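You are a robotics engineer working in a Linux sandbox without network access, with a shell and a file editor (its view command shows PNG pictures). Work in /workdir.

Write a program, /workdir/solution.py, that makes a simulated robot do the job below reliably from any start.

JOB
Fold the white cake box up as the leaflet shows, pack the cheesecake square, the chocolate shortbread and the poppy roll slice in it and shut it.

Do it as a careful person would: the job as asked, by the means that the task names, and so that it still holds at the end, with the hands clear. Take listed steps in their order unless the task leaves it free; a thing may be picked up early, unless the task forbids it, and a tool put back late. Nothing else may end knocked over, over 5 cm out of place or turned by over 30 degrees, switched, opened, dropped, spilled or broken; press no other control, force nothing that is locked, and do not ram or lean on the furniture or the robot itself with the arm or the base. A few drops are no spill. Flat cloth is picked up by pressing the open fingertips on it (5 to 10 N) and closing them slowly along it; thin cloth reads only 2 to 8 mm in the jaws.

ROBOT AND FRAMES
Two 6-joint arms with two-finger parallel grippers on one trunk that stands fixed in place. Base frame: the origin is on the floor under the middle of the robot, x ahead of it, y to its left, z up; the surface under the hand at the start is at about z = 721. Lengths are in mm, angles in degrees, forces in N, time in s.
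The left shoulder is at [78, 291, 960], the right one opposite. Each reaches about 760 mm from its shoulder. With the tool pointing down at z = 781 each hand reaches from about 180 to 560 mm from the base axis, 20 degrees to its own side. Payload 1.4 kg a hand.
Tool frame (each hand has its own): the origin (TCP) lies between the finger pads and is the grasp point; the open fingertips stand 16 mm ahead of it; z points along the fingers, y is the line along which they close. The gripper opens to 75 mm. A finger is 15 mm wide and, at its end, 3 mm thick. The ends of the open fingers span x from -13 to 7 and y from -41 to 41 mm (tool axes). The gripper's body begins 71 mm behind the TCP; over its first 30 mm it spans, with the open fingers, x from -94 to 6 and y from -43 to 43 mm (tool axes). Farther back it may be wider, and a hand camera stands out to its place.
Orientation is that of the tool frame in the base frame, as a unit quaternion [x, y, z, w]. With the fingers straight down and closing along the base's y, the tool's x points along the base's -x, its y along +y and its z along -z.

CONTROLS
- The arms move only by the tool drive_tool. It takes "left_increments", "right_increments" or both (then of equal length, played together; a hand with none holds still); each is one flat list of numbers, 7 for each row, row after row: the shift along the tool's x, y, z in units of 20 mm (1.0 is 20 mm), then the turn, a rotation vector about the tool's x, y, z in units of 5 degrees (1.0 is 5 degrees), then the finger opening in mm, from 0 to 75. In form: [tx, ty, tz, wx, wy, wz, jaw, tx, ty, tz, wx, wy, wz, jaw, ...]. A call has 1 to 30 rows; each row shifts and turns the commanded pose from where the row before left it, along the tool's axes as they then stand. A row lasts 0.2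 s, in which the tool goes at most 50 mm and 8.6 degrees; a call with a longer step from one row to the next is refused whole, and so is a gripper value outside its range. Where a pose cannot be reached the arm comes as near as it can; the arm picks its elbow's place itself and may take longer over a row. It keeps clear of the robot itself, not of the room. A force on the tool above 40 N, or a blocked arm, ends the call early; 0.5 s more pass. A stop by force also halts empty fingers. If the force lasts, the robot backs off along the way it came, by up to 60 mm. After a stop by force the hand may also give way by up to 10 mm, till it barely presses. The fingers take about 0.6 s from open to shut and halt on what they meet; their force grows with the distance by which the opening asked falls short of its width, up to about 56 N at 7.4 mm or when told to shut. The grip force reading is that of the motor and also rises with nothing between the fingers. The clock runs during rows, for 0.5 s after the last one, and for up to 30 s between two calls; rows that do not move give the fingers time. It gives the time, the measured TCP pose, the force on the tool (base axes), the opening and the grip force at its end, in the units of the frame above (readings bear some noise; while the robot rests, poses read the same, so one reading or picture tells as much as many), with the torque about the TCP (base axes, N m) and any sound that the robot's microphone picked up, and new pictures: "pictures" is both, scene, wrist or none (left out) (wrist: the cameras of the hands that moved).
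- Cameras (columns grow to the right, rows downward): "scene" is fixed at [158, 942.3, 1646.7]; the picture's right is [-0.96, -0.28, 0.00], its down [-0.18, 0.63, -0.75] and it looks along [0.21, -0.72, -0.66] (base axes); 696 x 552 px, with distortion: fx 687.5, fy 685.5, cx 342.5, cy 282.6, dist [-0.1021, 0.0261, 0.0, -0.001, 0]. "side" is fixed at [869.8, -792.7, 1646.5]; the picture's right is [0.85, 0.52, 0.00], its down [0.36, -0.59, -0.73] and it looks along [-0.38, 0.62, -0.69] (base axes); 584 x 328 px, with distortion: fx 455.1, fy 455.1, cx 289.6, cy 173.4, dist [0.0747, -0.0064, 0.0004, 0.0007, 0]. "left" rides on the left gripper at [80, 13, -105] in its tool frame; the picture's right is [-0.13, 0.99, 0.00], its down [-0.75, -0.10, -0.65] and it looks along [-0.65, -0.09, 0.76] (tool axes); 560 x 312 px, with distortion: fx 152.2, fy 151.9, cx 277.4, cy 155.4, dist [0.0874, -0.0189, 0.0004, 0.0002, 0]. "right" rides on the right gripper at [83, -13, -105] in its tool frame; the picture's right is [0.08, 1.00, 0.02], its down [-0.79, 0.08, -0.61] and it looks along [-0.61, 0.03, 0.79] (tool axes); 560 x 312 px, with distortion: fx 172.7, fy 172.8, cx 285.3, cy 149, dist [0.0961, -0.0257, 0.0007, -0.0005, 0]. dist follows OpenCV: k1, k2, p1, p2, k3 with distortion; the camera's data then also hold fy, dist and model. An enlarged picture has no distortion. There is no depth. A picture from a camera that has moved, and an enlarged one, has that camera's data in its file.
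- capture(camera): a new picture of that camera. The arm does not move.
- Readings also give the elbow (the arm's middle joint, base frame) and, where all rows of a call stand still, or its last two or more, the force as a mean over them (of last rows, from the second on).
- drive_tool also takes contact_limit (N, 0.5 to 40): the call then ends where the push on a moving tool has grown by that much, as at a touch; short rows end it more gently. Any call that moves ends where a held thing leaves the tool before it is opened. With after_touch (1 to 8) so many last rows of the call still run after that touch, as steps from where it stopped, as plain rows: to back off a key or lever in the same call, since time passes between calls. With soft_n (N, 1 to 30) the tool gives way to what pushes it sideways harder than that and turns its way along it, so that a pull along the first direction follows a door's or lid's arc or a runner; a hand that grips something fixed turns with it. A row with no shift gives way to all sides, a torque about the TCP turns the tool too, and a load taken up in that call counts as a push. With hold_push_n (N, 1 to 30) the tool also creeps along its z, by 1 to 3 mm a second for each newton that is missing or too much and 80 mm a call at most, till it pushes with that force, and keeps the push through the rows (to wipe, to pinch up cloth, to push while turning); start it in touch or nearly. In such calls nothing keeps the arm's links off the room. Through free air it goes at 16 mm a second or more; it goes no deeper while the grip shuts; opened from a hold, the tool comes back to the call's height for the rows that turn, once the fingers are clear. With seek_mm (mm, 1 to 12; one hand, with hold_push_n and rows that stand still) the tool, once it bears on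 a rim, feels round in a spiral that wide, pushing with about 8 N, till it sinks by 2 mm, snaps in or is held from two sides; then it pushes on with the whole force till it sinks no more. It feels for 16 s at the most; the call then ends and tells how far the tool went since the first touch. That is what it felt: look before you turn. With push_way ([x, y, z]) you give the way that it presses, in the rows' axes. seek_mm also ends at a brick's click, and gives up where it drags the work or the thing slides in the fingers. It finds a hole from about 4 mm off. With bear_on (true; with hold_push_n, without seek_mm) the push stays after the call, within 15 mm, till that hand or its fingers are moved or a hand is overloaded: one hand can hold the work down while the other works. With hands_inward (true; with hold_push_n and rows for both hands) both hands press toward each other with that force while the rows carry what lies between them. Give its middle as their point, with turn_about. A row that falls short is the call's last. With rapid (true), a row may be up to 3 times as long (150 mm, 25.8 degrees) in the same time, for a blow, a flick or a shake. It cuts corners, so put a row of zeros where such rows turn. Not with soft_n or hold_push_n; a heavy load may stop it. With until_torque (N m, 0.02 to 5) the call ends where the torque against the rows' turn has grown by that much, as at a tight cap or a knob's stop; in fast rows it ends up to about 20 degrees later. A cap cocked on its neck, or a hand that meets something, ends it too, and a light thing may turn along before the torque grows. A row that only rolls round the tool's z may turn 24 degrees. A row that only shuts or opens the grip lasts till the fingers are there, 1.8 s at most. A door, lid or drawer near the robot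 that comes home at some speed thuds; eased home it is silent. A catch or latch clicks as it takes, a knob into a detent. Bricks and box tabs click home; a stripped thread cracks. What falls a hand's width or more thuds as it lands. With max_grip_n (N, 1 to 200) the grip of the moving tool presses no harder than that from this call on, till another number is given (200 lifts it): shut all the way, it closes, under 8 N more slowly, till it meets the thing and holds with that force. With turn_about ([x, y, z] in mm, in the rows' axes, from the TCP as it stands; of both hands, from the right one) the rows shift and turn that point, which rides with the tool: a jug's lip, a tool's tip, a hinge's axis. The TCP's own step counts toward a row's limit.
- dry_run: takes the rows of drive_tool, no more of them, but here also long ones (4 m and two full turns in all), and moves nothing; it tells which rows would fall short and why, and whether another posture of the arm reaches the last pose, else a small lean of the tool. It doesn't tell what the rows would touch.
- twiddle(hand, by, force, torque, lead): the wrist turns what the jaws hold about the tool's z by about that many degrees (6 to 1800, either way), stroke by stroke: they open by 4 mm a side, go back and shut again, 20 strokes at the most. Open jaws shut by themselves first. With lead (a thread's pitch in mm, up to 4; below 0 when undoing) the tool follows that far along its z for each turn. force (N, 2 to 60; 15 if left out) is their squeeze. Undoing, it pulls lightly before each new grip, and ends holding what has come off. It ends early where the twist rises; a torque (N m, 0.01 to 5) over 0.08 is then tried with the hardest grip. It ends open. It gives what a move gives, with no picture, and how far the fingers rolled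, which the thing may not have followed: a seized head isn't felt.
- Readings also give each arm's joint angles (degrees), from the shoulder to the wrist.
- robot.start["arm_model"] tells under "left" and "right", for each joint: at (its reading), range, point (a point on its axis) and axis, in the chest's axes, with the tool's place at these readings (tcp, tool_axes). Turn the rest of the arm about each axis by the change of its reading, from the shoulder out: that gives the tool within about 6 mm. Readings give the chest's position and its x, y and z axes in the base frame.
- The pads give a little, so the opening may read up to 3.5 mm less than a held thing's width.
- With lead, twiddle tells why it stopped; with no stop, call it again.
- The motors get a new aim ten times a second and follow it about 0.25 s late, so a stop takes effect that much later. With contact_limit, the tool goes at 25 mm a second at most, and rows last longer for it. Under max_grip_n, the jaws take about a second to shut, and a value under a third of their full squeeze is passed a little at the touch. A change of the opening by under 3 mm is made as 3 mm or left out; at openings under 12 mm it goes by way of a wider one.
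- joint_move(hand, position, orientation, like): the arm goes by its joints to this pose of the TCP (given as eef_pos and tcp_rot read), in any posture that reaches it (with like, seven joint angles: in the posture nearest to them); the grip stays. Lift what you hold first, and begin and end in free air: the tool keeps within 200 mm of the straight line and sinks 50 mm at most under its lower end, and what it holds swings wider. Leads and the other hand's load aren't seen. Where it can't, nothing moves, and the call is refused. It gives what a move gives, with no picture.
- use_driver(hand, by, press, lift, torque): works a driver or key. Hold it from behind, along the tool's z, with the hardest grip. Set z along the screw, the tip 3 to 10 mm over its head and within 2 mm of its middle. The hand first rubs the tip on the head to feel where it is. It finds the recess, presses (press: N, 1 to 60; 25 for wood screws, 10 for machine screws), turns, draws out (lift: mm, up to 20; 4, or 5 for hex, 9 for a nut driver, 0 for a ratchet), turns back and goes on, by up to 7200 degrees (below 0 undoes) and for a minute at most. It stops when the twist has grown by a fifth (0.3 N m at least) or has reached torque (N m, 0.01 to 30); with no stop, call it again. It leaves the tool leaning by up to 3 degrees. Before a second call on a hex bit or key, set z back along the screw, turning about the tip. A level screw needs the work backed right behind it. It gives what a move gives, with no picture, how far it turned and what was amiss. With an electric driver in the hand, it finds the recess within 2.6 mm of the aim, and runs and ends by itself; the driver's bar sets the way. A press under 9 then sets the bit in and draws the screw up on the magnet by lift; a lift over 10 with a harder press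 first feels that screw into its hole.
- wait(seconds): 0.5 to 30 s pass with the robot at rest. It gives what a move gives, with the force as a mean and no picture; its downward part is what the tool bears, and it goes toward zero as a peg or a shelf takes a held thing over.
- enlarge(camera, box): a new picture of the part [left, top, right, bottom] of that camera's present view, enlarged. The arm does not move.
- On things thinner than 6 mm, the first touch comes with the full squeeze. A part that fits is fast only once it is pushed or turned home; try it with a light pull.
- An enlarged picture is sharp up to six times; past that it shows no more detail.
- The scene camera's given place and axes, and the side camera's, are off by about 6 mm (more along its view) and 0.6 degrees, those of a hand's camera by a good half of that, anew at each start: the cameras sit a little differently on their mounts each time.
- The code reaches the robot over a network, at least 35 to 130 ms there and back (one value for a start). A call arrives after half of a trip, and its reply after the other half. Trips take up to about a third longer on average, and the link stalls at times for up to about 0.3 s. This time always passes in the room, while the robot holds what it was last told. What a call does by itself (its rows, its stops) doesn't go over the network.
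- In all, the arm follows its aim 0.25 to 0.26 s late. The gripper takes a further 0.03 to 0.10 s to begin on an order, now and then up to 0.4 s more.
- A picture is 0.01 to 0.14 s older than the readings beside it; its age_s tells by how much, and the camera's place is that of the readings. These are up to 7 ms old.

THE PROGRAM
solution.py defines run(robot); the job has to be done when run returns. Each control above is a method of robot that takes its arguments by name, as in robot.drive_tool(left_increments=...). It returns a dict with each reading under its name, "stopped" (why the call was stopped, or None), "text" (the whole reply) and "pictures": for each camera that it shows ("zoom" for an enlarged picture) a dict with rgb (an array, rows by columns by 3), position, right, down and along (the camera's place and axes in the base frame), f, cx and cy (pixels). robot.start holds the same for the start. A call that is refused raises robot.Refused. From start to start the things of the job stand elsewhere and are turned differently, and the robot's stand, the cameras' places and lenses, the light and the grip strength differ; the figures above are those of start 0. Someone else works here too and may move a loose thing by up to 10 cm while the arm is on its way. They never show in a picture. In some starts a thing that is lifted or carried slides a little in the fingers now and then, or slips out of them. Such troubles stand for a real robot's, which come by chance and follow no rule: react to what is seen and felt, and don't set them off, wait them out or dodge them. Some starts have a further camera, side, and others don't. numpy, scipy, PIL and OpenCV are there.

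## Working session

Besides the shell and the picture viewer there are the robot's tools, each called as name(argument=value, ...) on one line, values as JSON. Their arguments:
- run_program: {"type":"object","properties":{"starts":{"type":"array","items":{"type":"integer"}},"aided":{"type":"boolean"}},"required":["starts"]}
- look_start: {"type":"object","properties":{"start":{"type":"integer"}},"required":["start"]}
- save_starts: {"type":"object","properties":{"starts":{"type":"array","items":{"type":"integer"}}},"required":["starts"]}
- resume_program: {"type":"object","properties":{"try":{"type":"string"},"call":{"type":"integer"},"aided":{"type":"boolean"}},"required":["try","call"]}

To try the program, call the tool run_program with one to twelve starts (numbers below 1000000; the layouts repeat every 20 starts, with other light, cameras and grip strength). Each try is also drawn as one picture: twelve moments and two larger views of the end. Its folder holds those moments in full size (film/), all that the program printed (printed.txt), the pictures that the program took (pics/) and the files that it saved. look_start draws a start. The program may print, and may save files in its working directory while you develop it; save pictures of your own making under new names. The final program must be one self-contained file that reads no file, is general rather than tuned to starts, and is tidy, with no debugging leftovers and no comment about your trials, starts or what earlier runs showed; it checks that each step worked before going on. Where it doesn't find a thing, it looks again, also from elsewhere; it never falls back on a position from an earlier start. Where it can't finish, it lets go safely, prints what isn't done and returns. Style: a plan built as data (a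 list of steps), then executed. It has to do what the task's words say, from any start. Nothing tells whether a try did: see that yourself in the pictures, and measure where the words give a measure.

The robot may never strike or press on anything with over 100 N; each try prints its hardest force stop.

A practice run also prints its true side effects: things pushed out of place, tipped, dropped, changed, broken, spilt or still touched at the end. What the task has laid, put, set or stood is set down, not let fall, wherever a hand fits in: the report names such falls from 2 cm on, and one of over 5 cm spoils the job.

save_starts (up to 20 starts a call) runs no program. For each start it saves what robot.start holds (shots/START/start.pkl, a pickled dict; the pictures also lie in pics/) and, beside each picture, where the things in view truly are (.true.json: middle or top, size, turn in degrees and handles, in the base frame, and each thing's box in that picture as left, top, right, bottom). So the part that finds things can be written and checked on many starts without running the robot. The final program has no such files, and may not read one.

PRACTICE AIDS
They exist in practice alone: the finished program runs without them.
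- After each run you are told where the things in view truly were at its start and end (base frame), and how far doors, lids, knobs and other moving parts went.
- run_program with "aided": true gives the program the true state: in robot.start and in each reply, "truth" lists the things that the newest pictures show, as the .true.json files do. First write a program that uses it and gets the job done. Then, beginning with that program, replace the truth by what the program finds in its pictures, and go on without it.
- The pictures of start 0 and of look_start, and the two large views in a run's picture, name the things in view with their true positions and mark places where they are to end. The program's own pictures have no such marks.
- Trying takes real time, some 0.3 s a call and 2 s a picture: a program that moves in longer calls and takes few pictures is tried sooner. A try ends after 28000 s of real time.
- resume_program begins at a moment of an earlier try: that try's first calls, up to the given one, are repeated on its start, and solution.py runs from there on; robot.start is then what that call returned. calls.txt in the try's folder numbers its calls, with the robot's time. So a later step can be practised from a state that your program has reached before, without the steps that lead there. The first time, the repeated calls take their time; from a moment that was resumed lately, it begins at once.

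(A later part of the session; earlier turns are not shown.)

run_program(starts=[161,163,165,166,167,169,171,172,175,176,178,179], aided=true)

```text
start 161: the program ran to its end; ended at 1111 s after 710 calls; force stops 0; side effects: none; picture: runs/069_start161/film.png
truly, at the start (base frame, mm): white cake box middle [369.0, -15.0, 712.0], turned -176.0 degrees; cheesecake square middle [559.0, 89.0, 725.0], turned -57.0 degrees; white cake box inside top [369.0, -16.0, 713.0], turned -176.0 degrees; chocolate shortbread middle [583.0, -20.0, 723.0], turned -81.0 degrees; poppy roll slice middle [581.0, -111.0, 723.0], turned -71.0 degrees; white cake box right back ear middle [264.0, -136.0, 712.0], turned to 0.0 degrees (shut 90.0, open 0.0); white cake box back wall middle [376.0, -130.0, 712.0], turned to -0.0 degrees (shut 90.0, open 0.0); white cake box right lid wing middle [280.0, -252.0, 712.0], turned to 0.0 degrees (shut 90.0, open 0.0); white cake box wall top middle [359.0, 129.0, 712.0], turned to -0.0 degrees (shut 90.0, open 0.0); white cake box inner wall middle [358.0, 157.0, 712.0], turned to -0.0 degrees (shut 90.0, open 0.0); white cake box lid middle [383.0, -242.0, 712.0], turned to 0.0 degrees (shut 90.0, open 0.0); white cake box front wall middle [361.0, 101.0, 712.0], turned to -0.0 degrees (shut 90.0, open 0.0); white cake box right front ear middle [250.0, 95.0, 712.0], turned to -0.0 degrees (shut 90.0, open 0.0); white cake box right side middle [257.0, -22.0, 712.0], turned to 0.0 degrees (shut 90.0, open 0.0); white cake box left back ear middle [487.0, -122.0, 712.0], turned to 0.0 degrees (shut 90.0, open 0.0); white cake box left front ear middle [473.0, 109.0, 712.0], turned to -0.0 degrees (shut 90.0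, open 0.0)
truly, at the end (base frame, mm): white cake box middle [374.0, 124.0, 712.0], turned 179.0 degrees; cheesecake square middle [409.0, 88.0, 725.0], turned -91.0 degrees; white cake box inside top [374.0, 123.0, 713.0], turned 179.0 degrees; chocolate shortbread middle [336.0, 90.0, 723.0], turned -91.0 degrees; poppy roll slice middle [368.0, 153.0, 723.0], turned 15.0 degrees; white cake box right front ear middle [318.0, 212.0, 738.0], turned to 89.6 degrees (shut 90.0, open 0.0); white cake box wall top middle [375.0, 211.0, 764.0], turned to 88.0 degrees (shut 90.0, open 0.0); white cake box front wall middle [375.0, 214.0, 738.0], turned to 89.5 degrees (shut 90.0, open 0.0); white cake box lid flap middle [374.0, 205.0, 744.0], turned to 88.2 degrees (shut 90.0, open 0.0); white cake box inner wall middle [374.0, 208.0, 739.0], turned to 91.2 degrees (shut 90.0, open 0.0); white cake box right lid wing middle [294.0, 123.0, 745.0], turned to 97.9 degrees (shut 90.0, open 0.0); white cake box right side middle [288.0, 125.0, 738.0], turned to 90.2 degrees (shut 90.0, open 0.0); white cake box left front ear middle [431.0, 211.0, 737.0], turned to 89.6 degrees (shut 90.0, open 0.0); white cake box lid middle [374.0, 118.0, 765.0], turned to 91.5 degrees (shut 90.0, open 0.0); fork middle [337.0, -596.0, 757.0], turned 6.0 degrees; white cake box left lid wing middle [454.0, 122.0, 745.0], turned to 96.2 degrees (shut 90.0, open 0.0)
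truly, parts that move: white cake box right back ear turns from 90 (shut) to 0 (open) degrees: 0 at the start, -20.9 to 159.2 on the way, 89.5 at the end; white cake box back wall turns from 90 (shut) to 0 (open) degrees: -0 at the start, -6.8 to 90.5 on the way, 87.7 at the end; white cake box right lid wing turns from 90 (shut) to 0 (open) degrees: 0 at the start, 0 to 167.6 on the way, 97.9 at the end; white cake box wall top turns from 90 (shut) to 0 (open) degrees: -0 at the start, -0 to 102 on the way, 88 at the end; white cake box inner wall turns from 90 (shut) to 0 (open) degrees: -0 at the start, -0 to 107.8 on the way, 91.2 at the end; white cake box lid turns from 90 (shut) to 0 (open) degrees: 0 at the start, -1.8 to 91.5 on the way, 91.5 at the end; white cake box front wall turns from 90 (shut) to 0 (open) degrees: -0 at the start, -0 to 90.5 on the way, 89.5 at the end; white cake box right front ear turns from 90 (shut) to 0 (open) degrees: -0 at the start, -20.4 to 160.5 on the way, 89.6 at the end
The box is folded, packed and shut.

start 163: the program ran to its end; ended at 1159 s after 759 calls; force stops 0; side effects: none; picture: runs/069_start163/film.png
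truly, at the start (base frame, mm): white cake box middle [406.0, 162.0, 727.0], turned 155.0 degrees; cheesecake square middle [568.0, 65.0, 739.0], turned -177.0 degrees; white cake box inside top [406.0, 161.0, 728.0], turned 155.0 degrees; chocolate shortbread middle [495.0, -126.0, 739.0], turned -112.0 degrees; poppy roll slice middle [546.0, -44.0, 739.0], turned 101.0 degrees; white cake box left lid wing middle [402.0, -92.0, 727.0], turned to 0.0 degrees (shut 90.0, open 0.0); white cake box right side middle [304.0, 209.0, 727.0], turned to 0.0 degrees (shut 90.0, open 0.0); white cake box lid flap middle [265.0, -143.0, 727.0], turned to 0.0 degrees (shut 90.0, open 0.0); white cake box back wall middle [357.0, 57.0, 727.0], turned to -0.0 degrees (shut 90.0, open 0.0); white cake box lid middle [310.0, -45.0, 727.0], turned to 0.0 degrees (shut 90.0, open 0.0); white cake box right back ear middle [256.0, 104.0, 727.0], turned to 0.0 degrees (shut 90.0, open 0.0); white cake box front wall middle [455.0, 267.0, 727.0], turned to -0.0 degrees (shut 90.0, open 0.0); white cake box left side middle [508.0, 114.0, 727.0], turned to 0.0 degrees (shut 90.0, open 0.0); white cake box right front ear middle [354.0, 314.0, 727.0], turned to -0.0 degrees (shut 90.0, open 0.0); white cake box wall top middle [467.0, 292.0, 727.0], turned to -0.0 degrees (shut 90.0, open 0.0); white cake box left back ear middle [459.0, 10.0, 727.0], turned to 0.0 degrees (shut 90.0, open 0.0)
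truly, at the end (base frame, mm): white cake box middle [361.0, 157.0, 727.0], turned 177.0 degrees; cheesecake square middle [392.0, 121.0, 739.0], turned 177.0 degrees; white cake box inside top [361.0, 156.0, 728.0], turned 177.0 degrees; chocolate shortbread middle [327.0, 122.0, 739.0], turned 179.0 degrees; poppy roll slice middle [359.0, 186.0, 739.0], turned 28.0 degrees; white cake box wall top middle [365.0, 245.0, 780.0], turned to 87.1 degrees (shut 90.0, open 0.0); white cake box lid flap middle [364.0, 238.0, 760.0], turned to 88.3 degrees (shut 90.0, open 0.0); white cake box front wall middle [365.0, 247.0, 754.0], turned to 89.5 degrees (shut 90.0, open 0.0); white cake box inner wall middle [364.0, 242.0, 754.0], turned to 92.1 degrees (shut 90.0, open 0.0); fork middle [109.0, -486.0, 773.0], turned -15.0 degrees; white cake box right lid wing middle [281.0, 159.0, 760.0], turned to 98.4 degrees (shut 90.0, open 0.0); white cake box right side middle [275.0, 161.0, 753.0], turned to 90.2 degrees (shut 90.0, open 0.0); white cake box left front ear middle [421.0, 242.0, 753.0], turned to 89.6 degrees (shut 90.0, open 0.0); white cake box lid middle [360.0, 152.0, 781.0], turned to 91.5 degrees (shut 90.0, open 0.0); white cake box left lid wing middle [441.0, 152.0, 760.0], turned to 95.2 degrees (shut 90.0, open 0.0); white cake box left side middle [446.0, 153.0, 753.0], turned to 90.2 degrees (shut 90.0, open 0.0)
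truly, parts that move: white cake box left lid wing turns from 90 (shut) to 0 (open) degrees: 0 at the start, 0 to 163.1 on the way, 95.2 at the end; white cake box right side turns from 90 (shut) to 0 (open) degrees: 0 at the start, 0 to 153.4 on the way, 90.2 at the end; white cake box lid flap turns from 90 (shut) to 0 (open) degrees: 0 at the start, 0 to 121.4 on the way, 88.3 at the end; white cake box back wall turns from 90 (shut) to 0 (open) degrees: -0 at the start, -6 to 90.5 on the way, 87.7 at the end; white cake box lid turns from 90 (shut) to 0 (open) degrees: 0 at the start, -3 to 91.5 on the way, 91.5 at the end; white cake box right back ear turns from 90 (shut) to 0 (open) degrees: 0 at the start, -29.3 to 159.3 on the way, 89.5 at the end; white cake box front wall turns from 90 (shut) to 0 (open) degrees: -0 at the start, -0 to 90.4 on the way, 89.5 at the end; white cake box left side turns from 90 (shut) to 0 (open) degrees: 0 at the start, 0 to 152.9 on the way, 90.2 at the end
Trouble on trying to pack the poppy roll slice: stopped in row 8 (right hand): the held thing left the tool; the commanded pose is now the measured one
The box is folded, packed and shut.

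start 165: the program ran to its end; ended at 1253 s after 783 calls; force stops 0; side effects: none; picture: runs/069_start165/film.png
truly, at the start (base frame, mm): white cake box middle [418.0, -66.0, 721.0], turned 171.0 degrees; cheesecake square middle [598.0, 92.0, 734.0], turned -85.0 degrees; white cake box inside top [418.0, -67.0, 722.0], turned 171.0 degrees; chocolate shortbread middle [497.0, 199.0, 730.0], turned 73.0 degrees; poppy roll slice middle [683.0, -8.0, 733.0], turned -28.0 degrees; white cake box right side middle [308.0, -49.0, 721.0], turned to 0.0 degrees (shut 90.0, open 0.0); white cake box right back ear middle [290.0, -162.0, 721.0], turned to 0.0 degrees (shut 90.0, open 0.0); white cake box right front ear middle [326.0, 66.0, 721.0], turned to -0.0 degrees (shut 90.0, open 0.0); white cake box back wall middle [400.0, -180.0, 721.0], turned to -0.0 degrees (shut 90.0, open 0.0); white cake box inner wall middle [445.0, 104.0, 721.0], turned to -0.0 degrees (shut 90.0, open 0.0); white cake box wall top middle [441.0, 76.0, 721.0], turned to -0.0 degrees (shut 90.0, open 0.0); white cake box front wall middle [437.0, 48.0, 721.0], turned to -0.0 degrees (shut 90.0, open 0.0); white cake box right lid wing middle [280.0, -279.0, 721.0], turned to 0.0 degrees (shut 90.0, open 0.0); white cake box lid middle [383.0, -291.0, 721.0], turned to -0.0 degrees (shut 90.0, open 0.0); white cake box left side middle [529.0, -84.0, 721.0], turned to -0.0 degrees (shut 90.0, open 0.0); white cake box left back ear middle [511.0, -197.0, 721.0], turned to 0.0 degrees (shut 90.0, open 0.0)
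truly, at the end (base frame, mm): white cake box middle [366.0, 94.0, 721.0], turned -176.0 degrees; cheesecake square middle [405.0, 61.0, 734.0], turned -86.0 degrees; white cake box inside top [366.0, 93.0, 722.0], turned -176.0 degrees; chocolate shortbread middle [342.0, 56.0, 732.0], turned 93.0 degrees; poppy roll slice middle [362.0, 125.0, 733.0], turned 43.0 degrees; white cake box wall top middle [360.0, 181.0, 773.0], turned to 88.0 degrees (shut 90.0, open 0.0); white cake box right front ear middle [303.0, 177.0, 747.0], turned to 89.6 degrees (shut 90.0, open 0.0); white cake box front wall middle [360.0, 183.0, 747.0], turned to 89.5 degrees (shut 90.0, open 0.0); white cake box lid flap middle [360.0, 175.0, 751.0], turned to 87.7 degrees (shut 90.0, open 0.0); white cake box inner wall middle [360.0, 178.0, 747.0], turned to 91.2 degrees (shut 90.0, open 0.0); white cake box left front ear middle [416.0, 185.0, 746.0], turned to 89.6 degrees (shut 90.0, open 0.0); white cake box right lid wing middle [286.0, 86.0, 752.0], turned to 95.1 degrees (shut 90.0, open 0.0); white cake box right side middle [280.0, 88.0, 747.0], turned to 89.6 degrees (shut 90.0, open 0.0); white cake box lid middle [366.0, 88.0, 773.0], turned to 92.2 degrees (shut 90.0, open 0.0); leaflet middle [559.0, 371.0, 853.0], turned 130.0 degrees; white cake box left lid wing middle [446.0, 98.0, 753.0], turned to 97.5 degrees (shut 90.0, open 0.0)
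truly, parts that move: white cake box right side turns from 90 (shut) to 0 (open) degrees: 0 at the start, 0 to 146.5 on the way, 89.6 at the end; white cake box right back ear turns from 90 (shut) to 0 (open) degrees: 0 at the start, -12.4 to 159.7 on the way, 89.5 at the end; white cake box right front ear turns from 90 (shut) to 0 (open) degrees: -0 at the start, -12.1 to 158.9 on the way, 89.6 at the end; white cake box back wall turns from 90 (shut) to 0 (open) degrees: -0 at the start, -6.8 to 90.5 on the way, 87.7 at the end; white cake box inner wall turns from 90 (shut) to 0 (open) degrees: -0 at the start, -0 to 108.5 on the way, 91.2 at the end; white cake box wall top turns from 90 (shut) to 0 (open) degrees: -0 at the start, -0 to 102.2 on the way, 88 at the end; white cake box front wall turns from 90 (shut) to 0 (open) degrees: -0 at the start, -0 to 90.5 on the way, 89.5 at the end; white cake box right lid wing turns from 90 (shut) to 0 (open) degrees: 0 at the start, 0 to 162.4 on the way, 95.1 at the end
Trouble on trying to roll the front wall over the ears: left hand out of reach, approached as far as the arm can: row 6 (row 6: the arm would meet the robot's body; short by 15.0 mm and 3.0 degrees)
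The box is folded, packed and shut.

start 166: the program ran to its end; ended at 1154 s after 814 calls; force stops 0; side effects: cb shortbread was dropped, not set down; picture: runs/069_start166/film.png
truly, at the start (base frame, mm): white cake box middle [329.0, -12.0, 727.0], turned -179.0 degrees; cheesecake square middle [522.0, -16.0, 739.0], turned 129.0 degrees; white cake box inside top [329.0, -13.0, 728.0], turned -179.0 degrees; chocolate shortbread middle [519.0, 185.0, 737.0], turned -122.0 degrees; poppy roll slice middle [567.0, -105.0, 739.0], turned -83.0 degrees; white cake box back wall middle [332.0, -128.0, 727.0], turned to -0.0 degrees (shut 90.0, open 0.0); white cake box left back ear middle [444.0, -124.0, 727.0], turned to 0.0 degrees (shut 90.0, open 0.0); white cake box lid middle [335.0, -240.0, 727.0], turned to 0.0 degrees (shut 90.0, open 0.0); white cake box left lid wing middle [438.0, -241.0, 727.0], turned to 0.0 degrees (shut 90.0, open 0.0); white cake box right back ear middle [220.0, -130.0, 727.0], turned to 0.0 degrees (shut 90.0, open 0.0); white cake box right lid wing middle [232.0, -246.0, 727.0], turned to 0.0 degrees (shut 90.0, open 0.0); white cake box left side middle [441.0, -9.0, 727.0], turned to 0.0 degrees (shut 90.0, open 0.0); white cake box inner wall middle [325.0, 160.0, 727.0], turned to -0.0 degrees (shut 90.0, open 0.0); white cake box wall top middle [326.0, 132.0, 727.0], turned to -0.0 degrees (shut 90.0, open 0.0); white cake box front wall middle [327.0, 104.0, 727.0], turned to -0.0 degrees (shut 90.0, open 0.0); white cake box lid flap middle [337.0, -348.0, 727.0], turned to 0.0 degrees (shut 90.0, open 0.0)
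truly, at the end (base frame, mm): white cake box middle [369.0, 134.0, 727.0], turned -180.0 degrees; cheesecake square middle [408.0, 98.0, 739.0], turned -180.0 degrees; white cake box inside top [369.0, 133.0, 728.0], turned -180.0 degrees; chocolate shortbread middle [493.0, 145.0, 752.0], turned -78.0 degrees; poppy roll slice middle [567.0, -105.0, 739.0], turned -83.0 degrees; white cake box wall top middle [369.0, 222.0, 780.0], turned to 89.9 degrees (shut 90.0, open 0.0); white cake box right front ear middle [312.0, 221.0, 753.0], turned to 89.6 degrees (shut 90.0, open 0.0); white cake box front wall middle [369.0, 224.0, 754.0], turned to 89.5 degrees (shut 90.0, open 0.0); white cake box inner wall middle [369.0, 219.0, 754.0], turned to 89.3 degrees (shut 90.0, open 0.0); white cake box left front ear middle [425.0, 221.0, 753.0], turned to 89.6 degrees (shut 90.0, open 0.0); white cake box lid flap middle [369.0, -188.0, 748.0], turned to 66.7 degrees (shut 90.0, open 0.0); white cake box right side middle [282.0, 134.0, 754.0], turned to 89.6 degrees (shut 90.0, open 0.0); fork middle [317.0, -600.0, 773.0], turned 6.0 degrees; white cake box right lid wing middle [289.0, -98.0, 748.0], turned to 97.6 degrees (shut 90.0, open 0.0); white cake box left side middle [454.0, 134.0, 754.0], turned to 91.1 degrees (shut 90.0, open 0.0); white cake box right back ear middle [310.0, 48.0, 753.0], turned to 92.5 degrees (shut 90.0, open 0.0)
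truly, parts that move: white cake box back wall turns from 90 (shut) to 0 (open) degrees: -0 at the start, -6.1 to 32 on the way, 0 at the end; white cake box left back ear turns from 90 (shut) to 0 (open) degrees: 0 at the start, -8.1 to 158.8 on the way, 92.2 at the end; white cake box lid turns from 90 (shut) to 0 (open) degrees: 0 at the start, -3 to 13.7 on the way, -0 at the end; white cake box left lid wing turns from 90 (shut) to 0 (open) degrees: 0 at the start, 0 to 167.9 on the way, 98.4 at the end; white cake box right back ear turns from 90 (shut) to 0 (open) degrees: 0 at the start, -19.2 to 159.3 on the way, 92.5 at the end; white cake box right lid wing turns from 90 (shut) to 0 (open) degrees: 0 at the start, 0 to 166.3 on the way, 97.6 at the end; white cake box left side turns from 90 (shut) to 0 (open) degrees: 0 at the start, 0 to 144.3 on the way, 91.1 at the end; white cake box inner wall turns from 90 (shut) to 0 (open) degrees: -0 at the start, -0.1 to 106.8 on the way, 89.3 at the end
Trouble on trying to pack the chocolate shortbread: stopped in row 12 (left hand): the held thing left the tool; the commanded pose is now the measured one
Trouble on trying to pack the chocolate shortbread: the chocolate shortbread is not to be seen
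Trouble on trying to pack the chocolate shortbread: the chocolate shortbread is not to be seen
Trouble on trying to pack the chocolate shortbread: the chocolate shortbread is not to be seen
Trouble on trying to pack the chocolate shortbread: the chocolate shortbread is not to be seen
Trouble on trying to pack the chocolate shortbread: the chocolate shortbread is not to be seen
Trouble on trying to pack the chocolate shortbread: the chocolate shortbread is not to be seen
Trouble on trying to pack the chocolate shortbread: the chocolate shortbread is not to be seen
Trouble on trying to pack the chocolate shortbread: the chocolate shortbread is not to be seen
Trouble on trying to pack the chocolate shortbread: the chocolate shortbread is not to be seen
Stopped, since 10 tries to pack the chocolate shortbread have failed. Not done: pack the chocolate shortbread; pack the poppy roll slice; shut the lid

start 167: the program ran to its end; ended at 1245 s after 834 calls; force stops 0; side effects: none; picture: runs/069_start167/film.png
truly, at the start (base frame, mm): white cake box middle [356.0, 236.0, 721.0], turned -178.0 degrees; cheesecake square middle [510.0, -99.0, 732.0], turned 75.0 degrees; white cake box inside top [356.0, 235.0, 722.0], turned -178.0 degrees; chocolate shortbread middle [543.0, 100.0, 733.0], turned -89.0 degrees; poppy roll slice middle [534.0, 275.0, 733.0], turned 113.0 degrees; white cake box front wall middle [353.0, 352.0, 721.0], turned to -0.0 degrees (shut 90.0, open 0.0); white cake box wall top middle [352.0, 380.0, 721.0], turned to -0.0 degrees (shut 90.0, open 0.0); white cake box right front ear middle [241.0, 349.0, 721.0], turned to -0.0 degrees (shut 90.0, open 0.0); white cake box inner wall middle [351.0, 408.0,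 721.0], turned to -0.0 degrees (shut 90.0, open 0.0); white cake box right side middle [244.0, 233.0, 721.0], turned to 0.0 degrees (shut 90.0, open 0.0); white cake box right lid wing middle [260.0, 2.0, 721.0], turned to 0.0 degrees (shut 90.0, open 0.0); white cake box lid middle [363.0, 8.0, 721.0], turned to 0.0 degrees (shut 90.0, open 0.0); white cake box left front ear middle [465.0, 356.0, 721.0], turned to -0.0 degrees (shut 90.0, open 0.0); white cake box lid flap middle [366.0, -99.0, 721.0], turned to 0.0 degrees (shut 90.0, open 0.0); white cake box left side middle [468.0, 239.0, 721.0], turned to 0.0 degrees (shut 90.0, open 0.0); white cake box right back ear middle [248.0, 118.0, 721.0], turned to 0.0 degrees (shut 90.0, open 0.0)
truly, at the end (base frame, mm): white cake box middle [385.0, 140.0, 721.0], turned 179.0 degrees; cheesecake square middle [427.0, 107.0, 734.0], turned 88.0 degrees; white cake box inside top [385.0, 138.0, 722.0], turned 179.0 degrees; chocolate shortbread middle [345.0, 108.0, 733.0], turned -91.0 degrees; poppy roll slice middle [382.0, 168.0, 734.0], turned 30.0 degrees; fork middle [260.0, -468.0, 766.0], turned 2.0 degrees; white cake box right front ear middle [329.0, 228.0, 747.0], turned to 89.6 degrees (shut 90.0, open 0.0); white cake box wall top middle [386.0, 227.0, 773.0], turned to 87.7 degrees (shut 90.0, open 0.0); white cake box lid flap middle [386.0, 221.0, 754.0], turned to 88.3 degrees (shut 90.0, open 0.0); white cake box front wall middle [386.0, 229.0, 747.0], turned to 89.5 degrees (shut 90.0, open 0.0); white cake box inner wall middle [386.0, 224.0, 748.0], turned to 91.5 degrees (shut 90.0, open 0.0); white cake box right lid wing middle [305.0, 139.0, 754.0], turned to 96.6 degrees (shut 90.0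, open 0.0); white cake box right side middle [299.0, 141.0, 747.0], turned to 89.8 degrees (shut 90.0, open 0.0); white cake box left front ear middle [442.0, 226.0, 747.0], turned to 89.6 degrees (shut 90.0, open 0.0); white cake box lid middle [385.0, 134.0, 775.0], turned to 91.4 degrees (shut 90.0, open 0.0); white cake box left lid wing middle [465.0, 137.0, 754.0], turned to 95.6 degrees (shut 90.0, open 0.0)
truly, parts that move: white cake box front wall turns from 90 (shut) to 0 (open) degrees: -0 at the start, -0 to 90.3 on the way, 89.5 at the end; white cake box wall top turns from 90 (shut) to 0 (open) degrees: -0 at the start, -0 to 99.9 on the way, 87.7 at the end; white cake box right front ear turns from 90 (shut) to 0 (open) degrees: -0 at the start, -10 to 159.2 on the way, 89.6 at the end; white cake box inner wall turns from 90 (shut) to 0 (open) degrees: -0 at the start, -0 to 107.6 on the way, 91.5 at the end; white cake box right side turns from 90 (shut) to 0 (open) degrees: 0 at the start, 0 to 142.6 on the way, 89.8 at the end; white cake box right lid wing turns from 90 (shut) to 0 (open) degrees: 0 at the start, 0 to 165.7 on the way, 96.6 at the end; white cake box lid turns from 90 (shut) to 0 (open) degrees: 0 at the start, -3 to 91.4 on the way, 91.4 at the end; white cake box left front ear turns from 90 (shut) to 0 (open) degrees: -0 at the start, -30.6 to 160 on the way, 89.6 at the end
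Trouble on trying to take the pastries off the card: the cheesecake square has moved
Trouble on trying to pack the chocolate shortbread: stopped in row 10 (left hand): the held thing left the tool; the commanded pose is now the measured one
Trouble on trying to pack the chocolate shortbread: the chocolate shortbread has moved
Trouble on trying to pack the poppy roll slice: the poppy roll slice has moved
The box is folded, packed and shut.

start 169: the program ran to its end; ended at 1221 s after 795 calls; force stops 1, the hardest at 40 N; side effects: none; picture: runs/069_start169/film.png
truly, at the start (base frame, mm): white cake box middle [313.0, 30.0, 724.0], turned -163.0 degrees; cheesecake square middle [511.0, -47.0, 736.0], turned -121.0 degrees; white cake box inside top [313.0, 29.0, 725.0], turned -163.0 degrees; chocolate shortbread middle [483.0, 66.0, 736.0], turned -83.0 degrees; poppy roll slice middle [454.0, 216.0, 736.0], turned -22.0 degrees; white cake box back wall middle [347.0, -80.0, 724.0], turned to -0.0 degrees (shut 90.0, open 0.0); white cake box right back ear middle [240.0, -113.0, 724.0], turned to 0.0 degrees (shut 90.0, open 0.0); white cake box lid middle [380.0, -187.0, 724.0], turned to 0.0 degrees (shut 90.0, open 0.0); white cake box front wall middle [278.0, 141.0, 724.0], turned to -0.0 degrees (shut 90.0, open 0.0); white cake box right lid wing middle [283.0, -222.0, 724.0], turned to 0.0 degrees (shut 90.0, open 0.0); white cake box wall top middle [270.0, 168.0, 724.0], turned to -0.0 degrees (shut 90.0, open 0.0); white cake box right side middle [206.0, -3.0, 724.0], turned to -0.0 degrees (shut 90.0, open 0.0); white cake box inner wall middle [262.0, 194.0, 724.0], turned to -0.0 degrees (shut 90.0, open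 0.0); white cake box left back ear middle [453.0, -47.0, 724.0], turned to -0.0 degrees (shut 90.0, open 0.0); white cake box left front ear middle [385.0, 174.0, 724.0], turned to -0.0 degrees (shut 90.0, open 0.0); white cake box left lid wing middle [480.0, -160.0, 724.0], turned to 0.0 degrees (shut 90.0, open 0.0)
truly, at the end (base frame, mm): white cake box middle [330.0, 107.0, 724.0], turned -168.0 degrees; cheesecake square middle [372.0, 78.0, 736.0], turned -78.0 degrees; white cake box inside top [330.0, 106.0, 725.0], turned -168.0 degrees; chocolate shortbread middle [300.0, 70.0, 736.0], turned -72.0 degrees; poppy roll slice middle [320.0, 137.0, 736.0], turned -114.0 degrees; white cake box wall top middle [312.0, 193.0, 776.0], turned to 88.8 degrees (shut 90.0, open 0.0); white cake box front wall middle [312.0, 195.0, 750.0], turned to 89.5 degrees (shut 90.0, open 0.0); white cake box lid flap middle [313.0, 187.0, 755.0], turned to 88.0 degrees (shut 90.0, open 0.0); white cake box inner wall middle [313.0, 190.0, 751.0], turned to 90.4 degrees (shut 90.0, open 0.0); white cake box right front ear middle [256.0, 181.0, 750.0], turned to 89.6 degrees (shut 90.0, open 0.0); fork middle [367.0, -502.0, 769.0], turned 29.0 degrees; white cake box lid middle [331.0, 102.0, 777.0], turned to 91.9 degrees (shut 90.0, open 0.0); white cake box right lid wing middle [253.0, 89.0, 756.0], turned to 98.8 degrees (shut 90.0, open 0.0); white cake box right side middle [245.0, 89.0, 750.0], turned to 89.2 degrees (shut 90.0, open 0.0); white cake box left lid wing middle [408.0, 122.0, 756.0], turned to 98.2 degrees (shut 90.0, open 0.0); white cake box left side middle [414.0, 125.0, 750.0], turned to 90.3 degrees (shut 90.0, open 0.0)
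truly, parts that move: white cake box back wall turns from 90 (shut) to 0 (open) degrees: -0 at the start, -19.5 to 90.5 on the way, 87.8 at the end; white cake box right back ear turns from 90 (shut) to 0 (open) degrees: 0 at the start, -22 to 158.5 on the way, 91.3 at the end; white cake box lid turns from 90 (shut) to 0 (open) degrees: 0 at the start, -3 to 91.9 on the way, 91.9 at the end; white cake box front wall turns from 90 (shut) to 0 (open) degrees: -0 at the start, -0 to 90.5 on the way, 89.5 at the end; white cake box right lid wing turns from 90 (shut) to 0 (open) degrees: 0 at the start, 0 to 168.5 on the way, 98.8 at the end; white cake box wall top turns from 90 (shut) to 0 (open) degrees: -0 at the start, -0 to 102.6 on the way, 88.8 at the end; white cake box right side turns from 90 (shut) to 0 (open) degrees: -0 at the start, -0 to 150.2 on the way, 89.2 at the end; white cake box inner wall turns from 90 (shut) to 0 (open) degrees: -0 at the start, -0 to 108.5 on the way, 90.4 at the end
Trouble on trying to prise the far side off the table: stopped in row 1 (left hand): the force on the tool passed its limit at 40 N (the readings are from after the stop); the commanded pose is now the measured one
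The box is folded, packed and shut.

start 171: the program ran to its end; ended at 1151 s after 715 calls; force stops 0; side effects: none; picture: runs/069_start171/film.png
truly, at the start (base frame, mm): white cake box middle [291.0, 140.0, 721.0], turned -172.0 degrees; cheesecake square middle [519.0, 40.0, 734.0], turned -83.0 degrees; white cake box inside top [291.0, 138.0, 722.0], turned -172.0 degrees; chocolate shortbread middle [495.0, 228.0, 733.0], turned 104.0 degrees; poppy roll slice middle [523.0, -107.0, 731.0], turned -107.0 degrees; white cake box lid middle [321.0, -86.0, 721.0], turned to 0.0 degrees (shut 90.0, open 0.0); white cake box left lid wing middle [424.0, -76.0, 721.0], turned to 0.0 degrees (shut 90.0, open 0.0); white cake box right lid wing middle [219.0, -104.0, 721.0], turned to 0.0 degrees (shut 90.0, open 0.0); white cake box back wall middle [306.0, 25.0, 721.0], turned to -0.0 degrees (shut 90.0, open 0.0); white cake box lid flap middle [335.0, -193.0, 721.0], turned to 0.0 degrees (shut 90.0, open 0.0); white cake box front wall middle [276.0, 254.0, 721.0], turned to -0.0 degrees (shut 90.0, open 0.0); white cake box wall top middle [272.0, 282.0, 721.0], turned to -0.0 degrees (shut 90.0, open 0.0); white cake box left back ear middle [417.0, 40.0, 721.0], turned to 0.0 degrees (shut 90.0, open 0.0); white cake box right back ear middle [195.0, 11.0, 721.0], turned to 0.0 degrees (shut 90.0, open 0.0); white cake box left front ear middle [387.0, 270.0, 721.0], turned to -0.0 degrees (shut 90.0, open 0.0); white cake box inner wall middle [268.0, 310.0, 721.0], turned to -0.0 degrees (shut 90.0, open 0.0)
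truly, at the end (base frame, mm): white cake box middle [341.0, 214.0, 721.0], turned -176.0 degrees; cheesecake square middle [384.0, 180.0, 734.0], turned -92.0 degrees; white cake box inside top [341.0, 213.0, 722.0], turned -176.0 degrees; chocolate shortbread middle [310.0, 178.0, 733.0], turned 93.0 degrees; poppy roll slice middle [335.0, 244.0, 733.0], turned -29.0 degrees; white cake box wall top middle [335.0, 302.0, 773.0], turned to 88.9 degrees (shut 90.0, open 0.0); white cake box lid flap middle [335.0, 295.0, 754.0], turned to 88.5 degrees (shut 90.0, open 0.0); white cake box front wall middle [335.0, 304.0, 747.0], turned to 89.5 degrees (shut 90.0, open 0.0); white cake box inner wall middle [335.0, 299.0, 747.0], turned to 90.3 degrees (shut 90.0, open 0.0); fork middle [274.0, -471.0, 766.0], turned 7.0 degrees; white cake box right lid wing middle [261.0, 207.0, 754.0], turned to 97.2 degrees (shut 90.0, open 0.0); white cake box lid middle [341.0, 209.0, 775.0], turned to 91.2 degrees (shut 90.0, open 0.0); white cake box right side middle [255.0, 208.0, 747.0], turned to 89.7 degrees (shut 90.0, open 0.0); white cake box left front ear middle [391.0, 305.0, 746.0], turned to 89.6 degrees (shut 90.0, open 0.0); white cake box left lid wing middle [421.0, 218.0, 754.0], turned to 96.2 degrees (shut 90.0, open 0.0); white cake box left side middle [426.0, 220.0, 747.0], turned to 91.4 degrees (shut 90.0, open 0.0)
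truly, parts that move: white cake box lid turns from 90 (shut) to 0 (open) degrees: 0 at the start, -3 to 91.2 on the way, 91.2 at the end; white cake box left lid wing turns from 90 (shut) to 0 (open) degrees: 0 at the start, 0 to 164.4 on the way, 96.2 at the end; white cake box right lid wing turns from 90 (shut) to 0 (open) degrees: 0 at the start, 0 to 166.8 on the way, 97.2 at the end; white cake box back wall turns from 90 (shut) to 0 (open) degrees: -0 at the start, -6.8 to 90.5 on the way, 87.7 at the end; white cake box lid flap turns from 90 (shut) to 0 (open) degrees: 0 at the start, 0 to 121.7 on the way, 88.5 at the end; white cake box front wall turns from 90 (shut) to 0 (open) degrees: -0 at the start, -1.8 to 90.5 on the way, 89.5 at the end; white cake box wall top turns from 90 (shut) to 0 (open) degrees: -0 at the start, -0 to 102.1 on the way, 88.9 at the end; white cake box left back ear turns from 90 (shut) to 0 (open) degrees: 0 at the start, -27.8 to 158.7 on the way, 89.6 at the end
The box is folded, packed and shut.

start 172: the program ran to its end; ended at 1159 s after 746 calls; force stops 0; side effects: none; picture: runs/069_start172/film.png
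truly, at the start (base frame, mm): white cake box middle [369.0, 17.0, 722.0], turned 175.0 degrees; cheesecake square middle [599.0, 23.0, 734.0], turned -178.0 degrees; white cake box inside top [369.0, 16.0, 723.0], turned 175.0 degrees; chocolate shortbread middle [590.0, 114.0, 732.0], turned -84.0 degrees; poppy roll slice middle [575.0, -102.0, 732.0], turned -52.0 degrees; white cake box back wall middle [359.0, -98.0, 722.0], turned to -0.0 degrees (shut 90.0, open 0.0); white cake box lid middle [350.0, -210.0, 722.0], turned to 0.0 degrees (shut 90.0, open 0.0); white cake box left back ear middle [471.0, -107.0, 722.0], turned to 0.0 degrees (shut 90.0, open 0.0); white cake box left lid wing middle [452.0, -222.0, 722.0], turned to 0.0 degrees (shut 90.0, open 0.0); white cake box right front ear middle [268.0, 142.0, 722.0], turned to -0.0 degrees (shut 90.0, open 0.0); white cake box front wall middle [379.0, 132.0, 722.0], turned to -0.0 degrees (shut 90.0, open 0.0); white cake box right back ear middle [248.0, -88.0, 722.0], turned to 0.0 degrees (shut 90.0, open 0.0); white cake box wall top middle [381.0, 161.0, 722.0], turned to -0.0 degrees (shut 90.0, open 0.0); white cake box right lid wing middle [247.0, -205.0, 722.0], turned to 0.0 degrees (shut 90.0, open 0.0); white cake box inner wall middle [384.0, 188.0, 722.0], turned to -0.0 degrees (shut 90.0, open 0.0); white cake box right side middle [257.0, 26.0, 722.0], turned to 0.0 degrees (shut 90.0, open 0.0)
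truly, at the end (base frame, mm): white cake box middle [371.0, 147.0, 722.0], turned 180.0 degrees; cheesecake square middle [404.0, 113.0, 734.0], turned 179.0 degrees; chocolate shortbread middle [337.0, 113.0, 732.0], turned -91.0 degrees; poppy roll slice middle [368.0, 183.0, 732.0], turned 18.0 degrees; white cake box right front ear middle [315.0, 235.0, 747.0], turned to 89.6 degrees (shut 90.0, open 0.0); white cake box wall top middle [371.0, 235.0, 774.0], turned to 87.2 degrees (shut 90.0, open 0.0); white cake box lid flap middle [371.0, 229.0, 756.0], turned to 88.7 degrees (shut 90.0, open 0.0); white cake box front wall middle [371.0, 237.0, 748.0], turned to 89.5 degrees (shut 90.0, open 0.0); white cake box inner wall middle [371.0, 232.0, 748.0], turned to 92.0 degrees (shut 90.0, open 0.0); white cake box right lid wing middle [290.0, 146.0, 755.0], turned to 96.1 degrees (shut 90.0, open 0.0); white cake box right side middle [285.0, 148.0, 748.0], turned to 90.6 degrees (shut 90.0, open 0.0); white cake box left front ear middle [427.0, 235.0, 747.0], turned to 89.6 degrees (shut 90.0, open 0.0); white cake box lid middle [371.0, 142.0, 776.0], turned to 91.0 degrees (shut 90.0, open 0.0); fork middle [376.0, -560.0, 766.0], turned 7.0 degrees; white cake box left lid wing middle [451.0, 146.0, 755.0], turned to 97.0 degrees (shut 90.0, open 0.0); white cake box left side middle [456.0, 147.0, 748.0], turned to 91.3 degrees (shut 90.0, open 0.0)
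truly, parts that move: white cake box back wall turns from 90 (shut) to 0 (open) degrees: -0 at the start, -17.1 to 90.5 on the way, 87.6 at the end; white cake box lid turns from 90 (shut) to 0 (open) degrees: 0 at the start, -3 to 91 on the way, 91 at the end; white cake box left back ear turns from 90 (shut) to 0 (open) degrees: 0 at the start, -17.3 to 159 on the way, 89.5 at the end; white cake box left lid wing turns from 90 (shut) to 0 (open) degrees: 0 at the start, 0 to 165.6 on the way, 97 at the end; white cake box right front ear turns from 90 (shut) to 0 (open) degrees: -0 at the start, -17.5 to 160.1 on the way, 89.6 at the end; white cake box front wall turns from 90 (shut) to 0 (open) degrees: -0 at the start, -0 to 90.4 on the way, 89.5 at the end; white cake box right back ear turns from 90 (shut) to 0 (open) degrees: 0 at the start, -18 to 158.8 on the way, 89.5 at the end; white cake box wall top turns from 90 (shut) to 0 (open) degrees: -0 at the start, -0 to 101.5 on the way, 87.2 at the end
The box is folded, packed and shut.

start 175: the program ran to its end; ended at 907 s after 520 calls; force stops 0; side effects: none; picture: runs/069_start175/film.png
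truly, at the start (base frame, mm): white cake box middle [363.0, 201.0, 714.0], turned -180.0 degrees; cheesecake square middle [538.0, -24.0, 725.0], turned 103.0 degrees; white cake box inside top [364.0, 199.0, 715.0], turned -180.0 degrees; chocolate shortbread middle [562.0, 144.0, 725.0], turned 160.0 degrees; poppy roll slice middle [539.0, 266.0, 725.0], turned 116.0 degrees; fork middle [426.0, -494.0, 759.0], turned 15.0 degrees; white cake box right front ear middle [251.0, 316.0, 714.0], turned to -0.0 degrees (shut 90.0, open 0.0); white cake box right side middle [251.0, 200.0, 714.0], turned to 0.0 degrees (shut 90.0, open 0.0); boiled egg half middle [514.0, -655.0, 770.0], turned -163.0 degrees; white cake box front wall middle [363.0, 316.0, 714.0], turned to -0.0 degrees (shut 90.0, open 0.0); white cake box wall top middle [363.0, 345.0, 714.0], turned to -0.0 degrees (shut 90.0, open 0.0); soup plate middle [518.0, -673.0, 777.0], turned -94.0 degrees; white cake box inner wall middle [363.0, 373.0, 714.0], turned to -0.0 degrees (shut 90.0, open 0.0); glass charger plate middle [520.0, -675.0, 764.0], turned -35.0 degrees; white cake box right back ear middle [252.0, 85.0, 714.0], turned to 0.0 degrees (shut 90.0, open 0.0); white cake box left front ear middle [475.0, 318.0, 714.0], turned to -0.0 degrees (shut 90.0, open 0.0)
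truly, at the end (base frame, mm): white cake box middle [369.0, 188.0, 714.0], turned 174.0 degrees; cheesecake square middle [549.0, -25.0, 725.0], turned 102.0 degrees; white cake box inside top [369.0, 187.0, 715.0], turned 174.0 degrees; chocolate shortbread middle [562.0, 144.0, 725.0], turned 160.0 degrees; poppy roll slice middle [550.0, 262.0, 725.0], turned 117.0 degrees; white cake box right front ear middle [322.0, 281.0, 740.0], turned to 89.6 degrees (shut 90.0, open 0.0); white cake box wall top middle [378.0, 275.0, 766.0], turned to 96.4 degrees (shut 90.0, open 0.0); white cake box front wall middle [378.0, 277.0, 740.0], turned to 89.5 degrees (shut 90.0, open 0.0); white cake box inner wall middle [377.0, 272.0, 740.0], turned to 82.8 degrees (shut 90.0, open 0.0); white cake box right side middle [284.0, 197.0, 740.0], turned to 90.9 degrees (shut 90.0, open 0.0); white cake box lid flap middle [337.0, -124.0, 816.0], turned to 1.3 degrees (shut 90.0, open 0.0); white cake box left front ear middle [434.0, 269.0, 740.0], turned to 89.6 degrees (shut 90.0, open 0.0); white cake box right back ear middle [302.0, 109.0, 740.0], turned to 92.7 degrees (shut 90.0, open 0.0); fork middle [426.0, -494.0, 759.0], turned 15.0 degrees; white cake box left side middle [454.0, 179.0, 740.0], turned to 89.9 degrees (shut 90.0, open 0.0); white cake box back wall middle [357.0, 76.0, 726.0], turned to 26.4 degrees (shut 90.0, open 0.0)
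truly, parts that move: white cake box right front ear turns from 90 (shut) to 0 (open) degrees: -0 at the start, -27.7 to 157.5 on the way, 89.6 at the end; white cake box right side turns from 90 (shut) to 0 (open) degrees: 0 at the start, 0 to 153 on the way, 90.9 at the end; white cake box front wall turns from 90 (shut) to 0 (open) degrees: -0 at the start, -2 to 90.1 on the way, 89.5 at the end; white cake box wall top turns from 90 (shut) to 0 (open) degrees: -0 at the start, -0 to 100.6 on the way, 96.4 at the end; white cake box inner wall turns from 90 (shut) to 0 (open) degrees: -0 at the start, -0 to 107.3 on the way, 82.8 at the end; white cake box right back ear turns from 90 (shut) to 0 (open) degrees: 0 at the start, -28.3 to 159.1 on the way, 92.7 at the end; white cake box left front ear turns from 90 (shut) to 0 (open) degrees: -0 at the start, -27.5 to 162.4 on the way, 89.6 at the end; white cake box lid flap turns from 90 (shut) to 0 (open) degrees: 0 at the start, 0 to 2.6 on the way, 1.3 at the end
Trouble on trying to prise the far side off the table: the box has moved
Trouble on trying to turn the far back ear in: the box has moved
Trouble on trying to raise the back wall and the lid: the box is not to be made out
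Trouble on trying to raise the back wall and the lid: the box is not to be made out
Trouble on trying to raise the back wall and the lid: the lid has not come up
Trouble on trying to raise the back wall and the lid: the lid has not come up
Trouble on trying to raise the back wall and the lid: the lid has not come up
Stopped, since 5 tries to raise the back wall and the lid have failed. Not done: raise the back wall and the lid; prise the far wing off the table; stand the far wing up; crease the far wing square; prise the near wing off the table; stand the near wing up; crease the near wing square; prise the flap off the table; stand the flap up; pack the cheesecake square; pack the chocolate shortbread; pack the poppy roll slice; shut the lid

start 176: the program ran to its end; ended at 1144 s after 731 calls; force stops 0; side effects: none; picture: runs/069_start176/film.png
truly, at the start (base frame, mm): white cake box middle [301.0, -9.0, 721.0], turned 166.0 degrees; cheesecake square middle [494.0, 203.0, 732.0], turned -166.0 degrees; white cake box inside top [301.0, -10.0, 722.0], turned 166.0 degrees; chocolate shortbread middle [518.0, 101.0, 731.0], turned -164.0 degrees; poppy roll slice middle [534.0, -28.0, 732.0], turned -141.0 degrees; white cake box back wall middle [273.0, -121.0, 721.0], turned to -0.0 degrees (shut 90.0, open 0.0); white cake box left back ear middle [381.0, -148.0, 721.0], turned to 0.0 degrees (shut 90.0, open 0.0); white cake box left side middle [410.0, -37.0, 721.0], turned to -0.0 degrees (shut 90.0, open 0.0); white cake box inner wall middle [343.0, 157.0, 721.0], turned to -0.0 degrees (shut 90.0, open 0.0); white cake box wall top middle [336.0, 130.0, 721.0], turned to -0.0 degrees (shut 90.0, open 0.0); white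 cake box lid middle [245.0, -230.0, 721.0], turned to 0.0 degrees (shut 90.0, open 0.0); white cake box left lid wing middle [344.0, -259.0, 721.0], turned to 0.0 degrees (shut 90.0, open 0.0); white cake box right back ear middle [165.0, -93.0, 721.0], turned to 0.0 degrees (shut 90.0, open 0.0); white cake box front wall middle [329.0, 103.0, 721.0], turned to -0.0 degrees (shut 90.0, open 0.0); white cake box right side middle [192.0, 18.0, 721.0], turned to 0.0 degrees (shut 90.0, open 0.0); white cake box left front ear middle [438.0, 76.0, 721.0], turned to -0.0 degrees (shut 90.0, open 0.0)
truly, at the end (base frame, mm): white cake box middle [359.0, 136.0, 721.0], turned -175.0 degrees; cheesecake square middle [405.0, 100.0, 733.0], turned 92.0 degrees; white cake box inside top [359.0, 135.0, 722.0], turned -175.0 degrees; chocolate shortbread middle [332.0, 96.0, 731.0], turned -176.0 degrees; poppy roll slice middle [354.0, 165.0, 732.0], turned 140.0 degrees; white cake box wall top middle [352.0, 223.0, 773.0], turned to 88.4 degrees (shut 90.0, open 0.0); white cake box right front ear middle [296.0, 219.0, 746.0], turned to 89.6 degrees (shut 90.0, open 0.0); white cake box front wall middle [352.0, 225.0, 747.0], turned to 89.5 degrees (shut 90.0, open 0.0); white cake box lid flap middle [353.0, 217.0, 751.0], turned to 87.5 degrees (shut 90.0, open 0.0); white cake box inner wall middle [352.0, 220.0, 747.0], turned to 90.8 degrees (shut 90.0, open 0.0); white cake box left front ear middle [408.0, 227.0, 746.0], turned to 89.6 degrees (shut 90.0, open 0.0); white cake box right lid wing middle [280.0, 128.0, 752.0], turned to 97.5 degrees (shut 90.0, open 0.0); fork middle [270.0, -555.0, 766.0], turned 4.0 degrees; white cake box right side middle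 [274.0, 129.0, 747.0], turned to 90.9 degrees (shut 90.0, open 0.0); white cake box lid middle [359.0, 130.0, 773.0], turned to 92.3 degrees (shut 90.0, open 0.0); white cake box left lid wing middle [439.0, 140.0, 752.0], turned to 97.1 degrees (shut 90.0, open 0.0)
truly, parts that move: white cake box back wall turns from 90 (shut) to 0 (open) degrees: -0 at the start, -22.2 to 90.5 on the way, 87.7 at the end; white cake box left back ear turns from 90 (shut) to 0 (open) degrees: 0 at the start, -28.4 to 158.6 on the way, 89.5 at the end; white cake box left side turns from 90 (shut) to 0 (open) degrees: -0 at the start, -0 to 153.1 on the way, 90.9 at the end; white cake box inner wall turns from 90 (shut) to 0 (open) degrees: -0 at the start, -0 to 107 on the way, 90.8 at the end; white cake box wall top turns from 90 (shut) to 0 (open) degrees: -0 at the start, -0 to 102.1 on the way, 88.4 at the end; white cake box lid turns from 90 (shut) to 0 (open) degrees: 0 at the start, -1.7 to 92.3 on the way, 92.3 at the end; white cake box left lid wing turns from 90 (shut) to 0 (open) degrees: 0 at the start, 0 to 166.3 on the way, 97.1 at the end; white cake box right back ear turns from 90 (shut) to 0 (open) degrees: 0 at the start, -25.5 to 157.7 on the way, 89.5 at the end
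Trouble on trying to pack the cheesecake square: the cheesecake square has moved
The box is folded, packed and shut.

start 178: the program ran to its end; ended at 1137 s after 727 calls; force stops 0; side effects: none; picture: runs/069_start178/film.png
truly, at the start (base frame, mm): white cake box middle [264.0, 30.0, 728.0], turned -174.0 degrees; cheesecake square middle [507.0, 130.0, 741.0], turned -83.0 degrees; white cake box inside top [264.0, 29.0, 729.0], turned -174.0 degrees; chocolate shortbread middle [518.0, 38.0, 738.0], turned -92.0 degrees; poppy roll slice middle [504.0, -137.0, 738.0], turned -94.0 degrees; white cake box back wall middle [277.0, -85.0, 728.0], turned to -0.0 degrees (shut 90.0, open 0.0); white cake box lid middle [289.0, -196.0, 728.0], turned to 0.0 degrees (shut 90.0, open 0.0); white cake box left back ear middle [388.0, -72.0, 728.0], turned to 0.0 degrees (shut 90.0, open 0.0); white cake box left lid wing middle [392.0, -188.0, 728.0], turned to 0.0 degrees (shut 90.0, open 0.0); white cake box wall top middle [248.0, 174.0, 728.0], turned to -0.0 degrees (shut 90.0, open 0.0); white cake box front wall middle [251.0, 145.0, 728.0], turned to -0.0 degrees (shut 90.0, open 0.0); white cake box right lid wing middle [187.0, -211.0, 728.0], turned to 0.0 degrees (shut 90.0, open 0.0); white cake box inner wall middle [245.0, 201.0, 728.0], turned to -0.0 degrees (shut 90.0, open 0.0); white cake box right back ear middle [166.0, -96.0, 728.0], turned to 0.0 degrees (shut 90.0, open 0.0); white cake box left front ear middle [362.0, 158.0, 728.0], turned to -0.0 degrees (shut 90.0, open 0.0); white cake box lid flap middle [301.0, -303.0, 728.0], turned to 0.0 degrees (shut 90.0, open 0.0)
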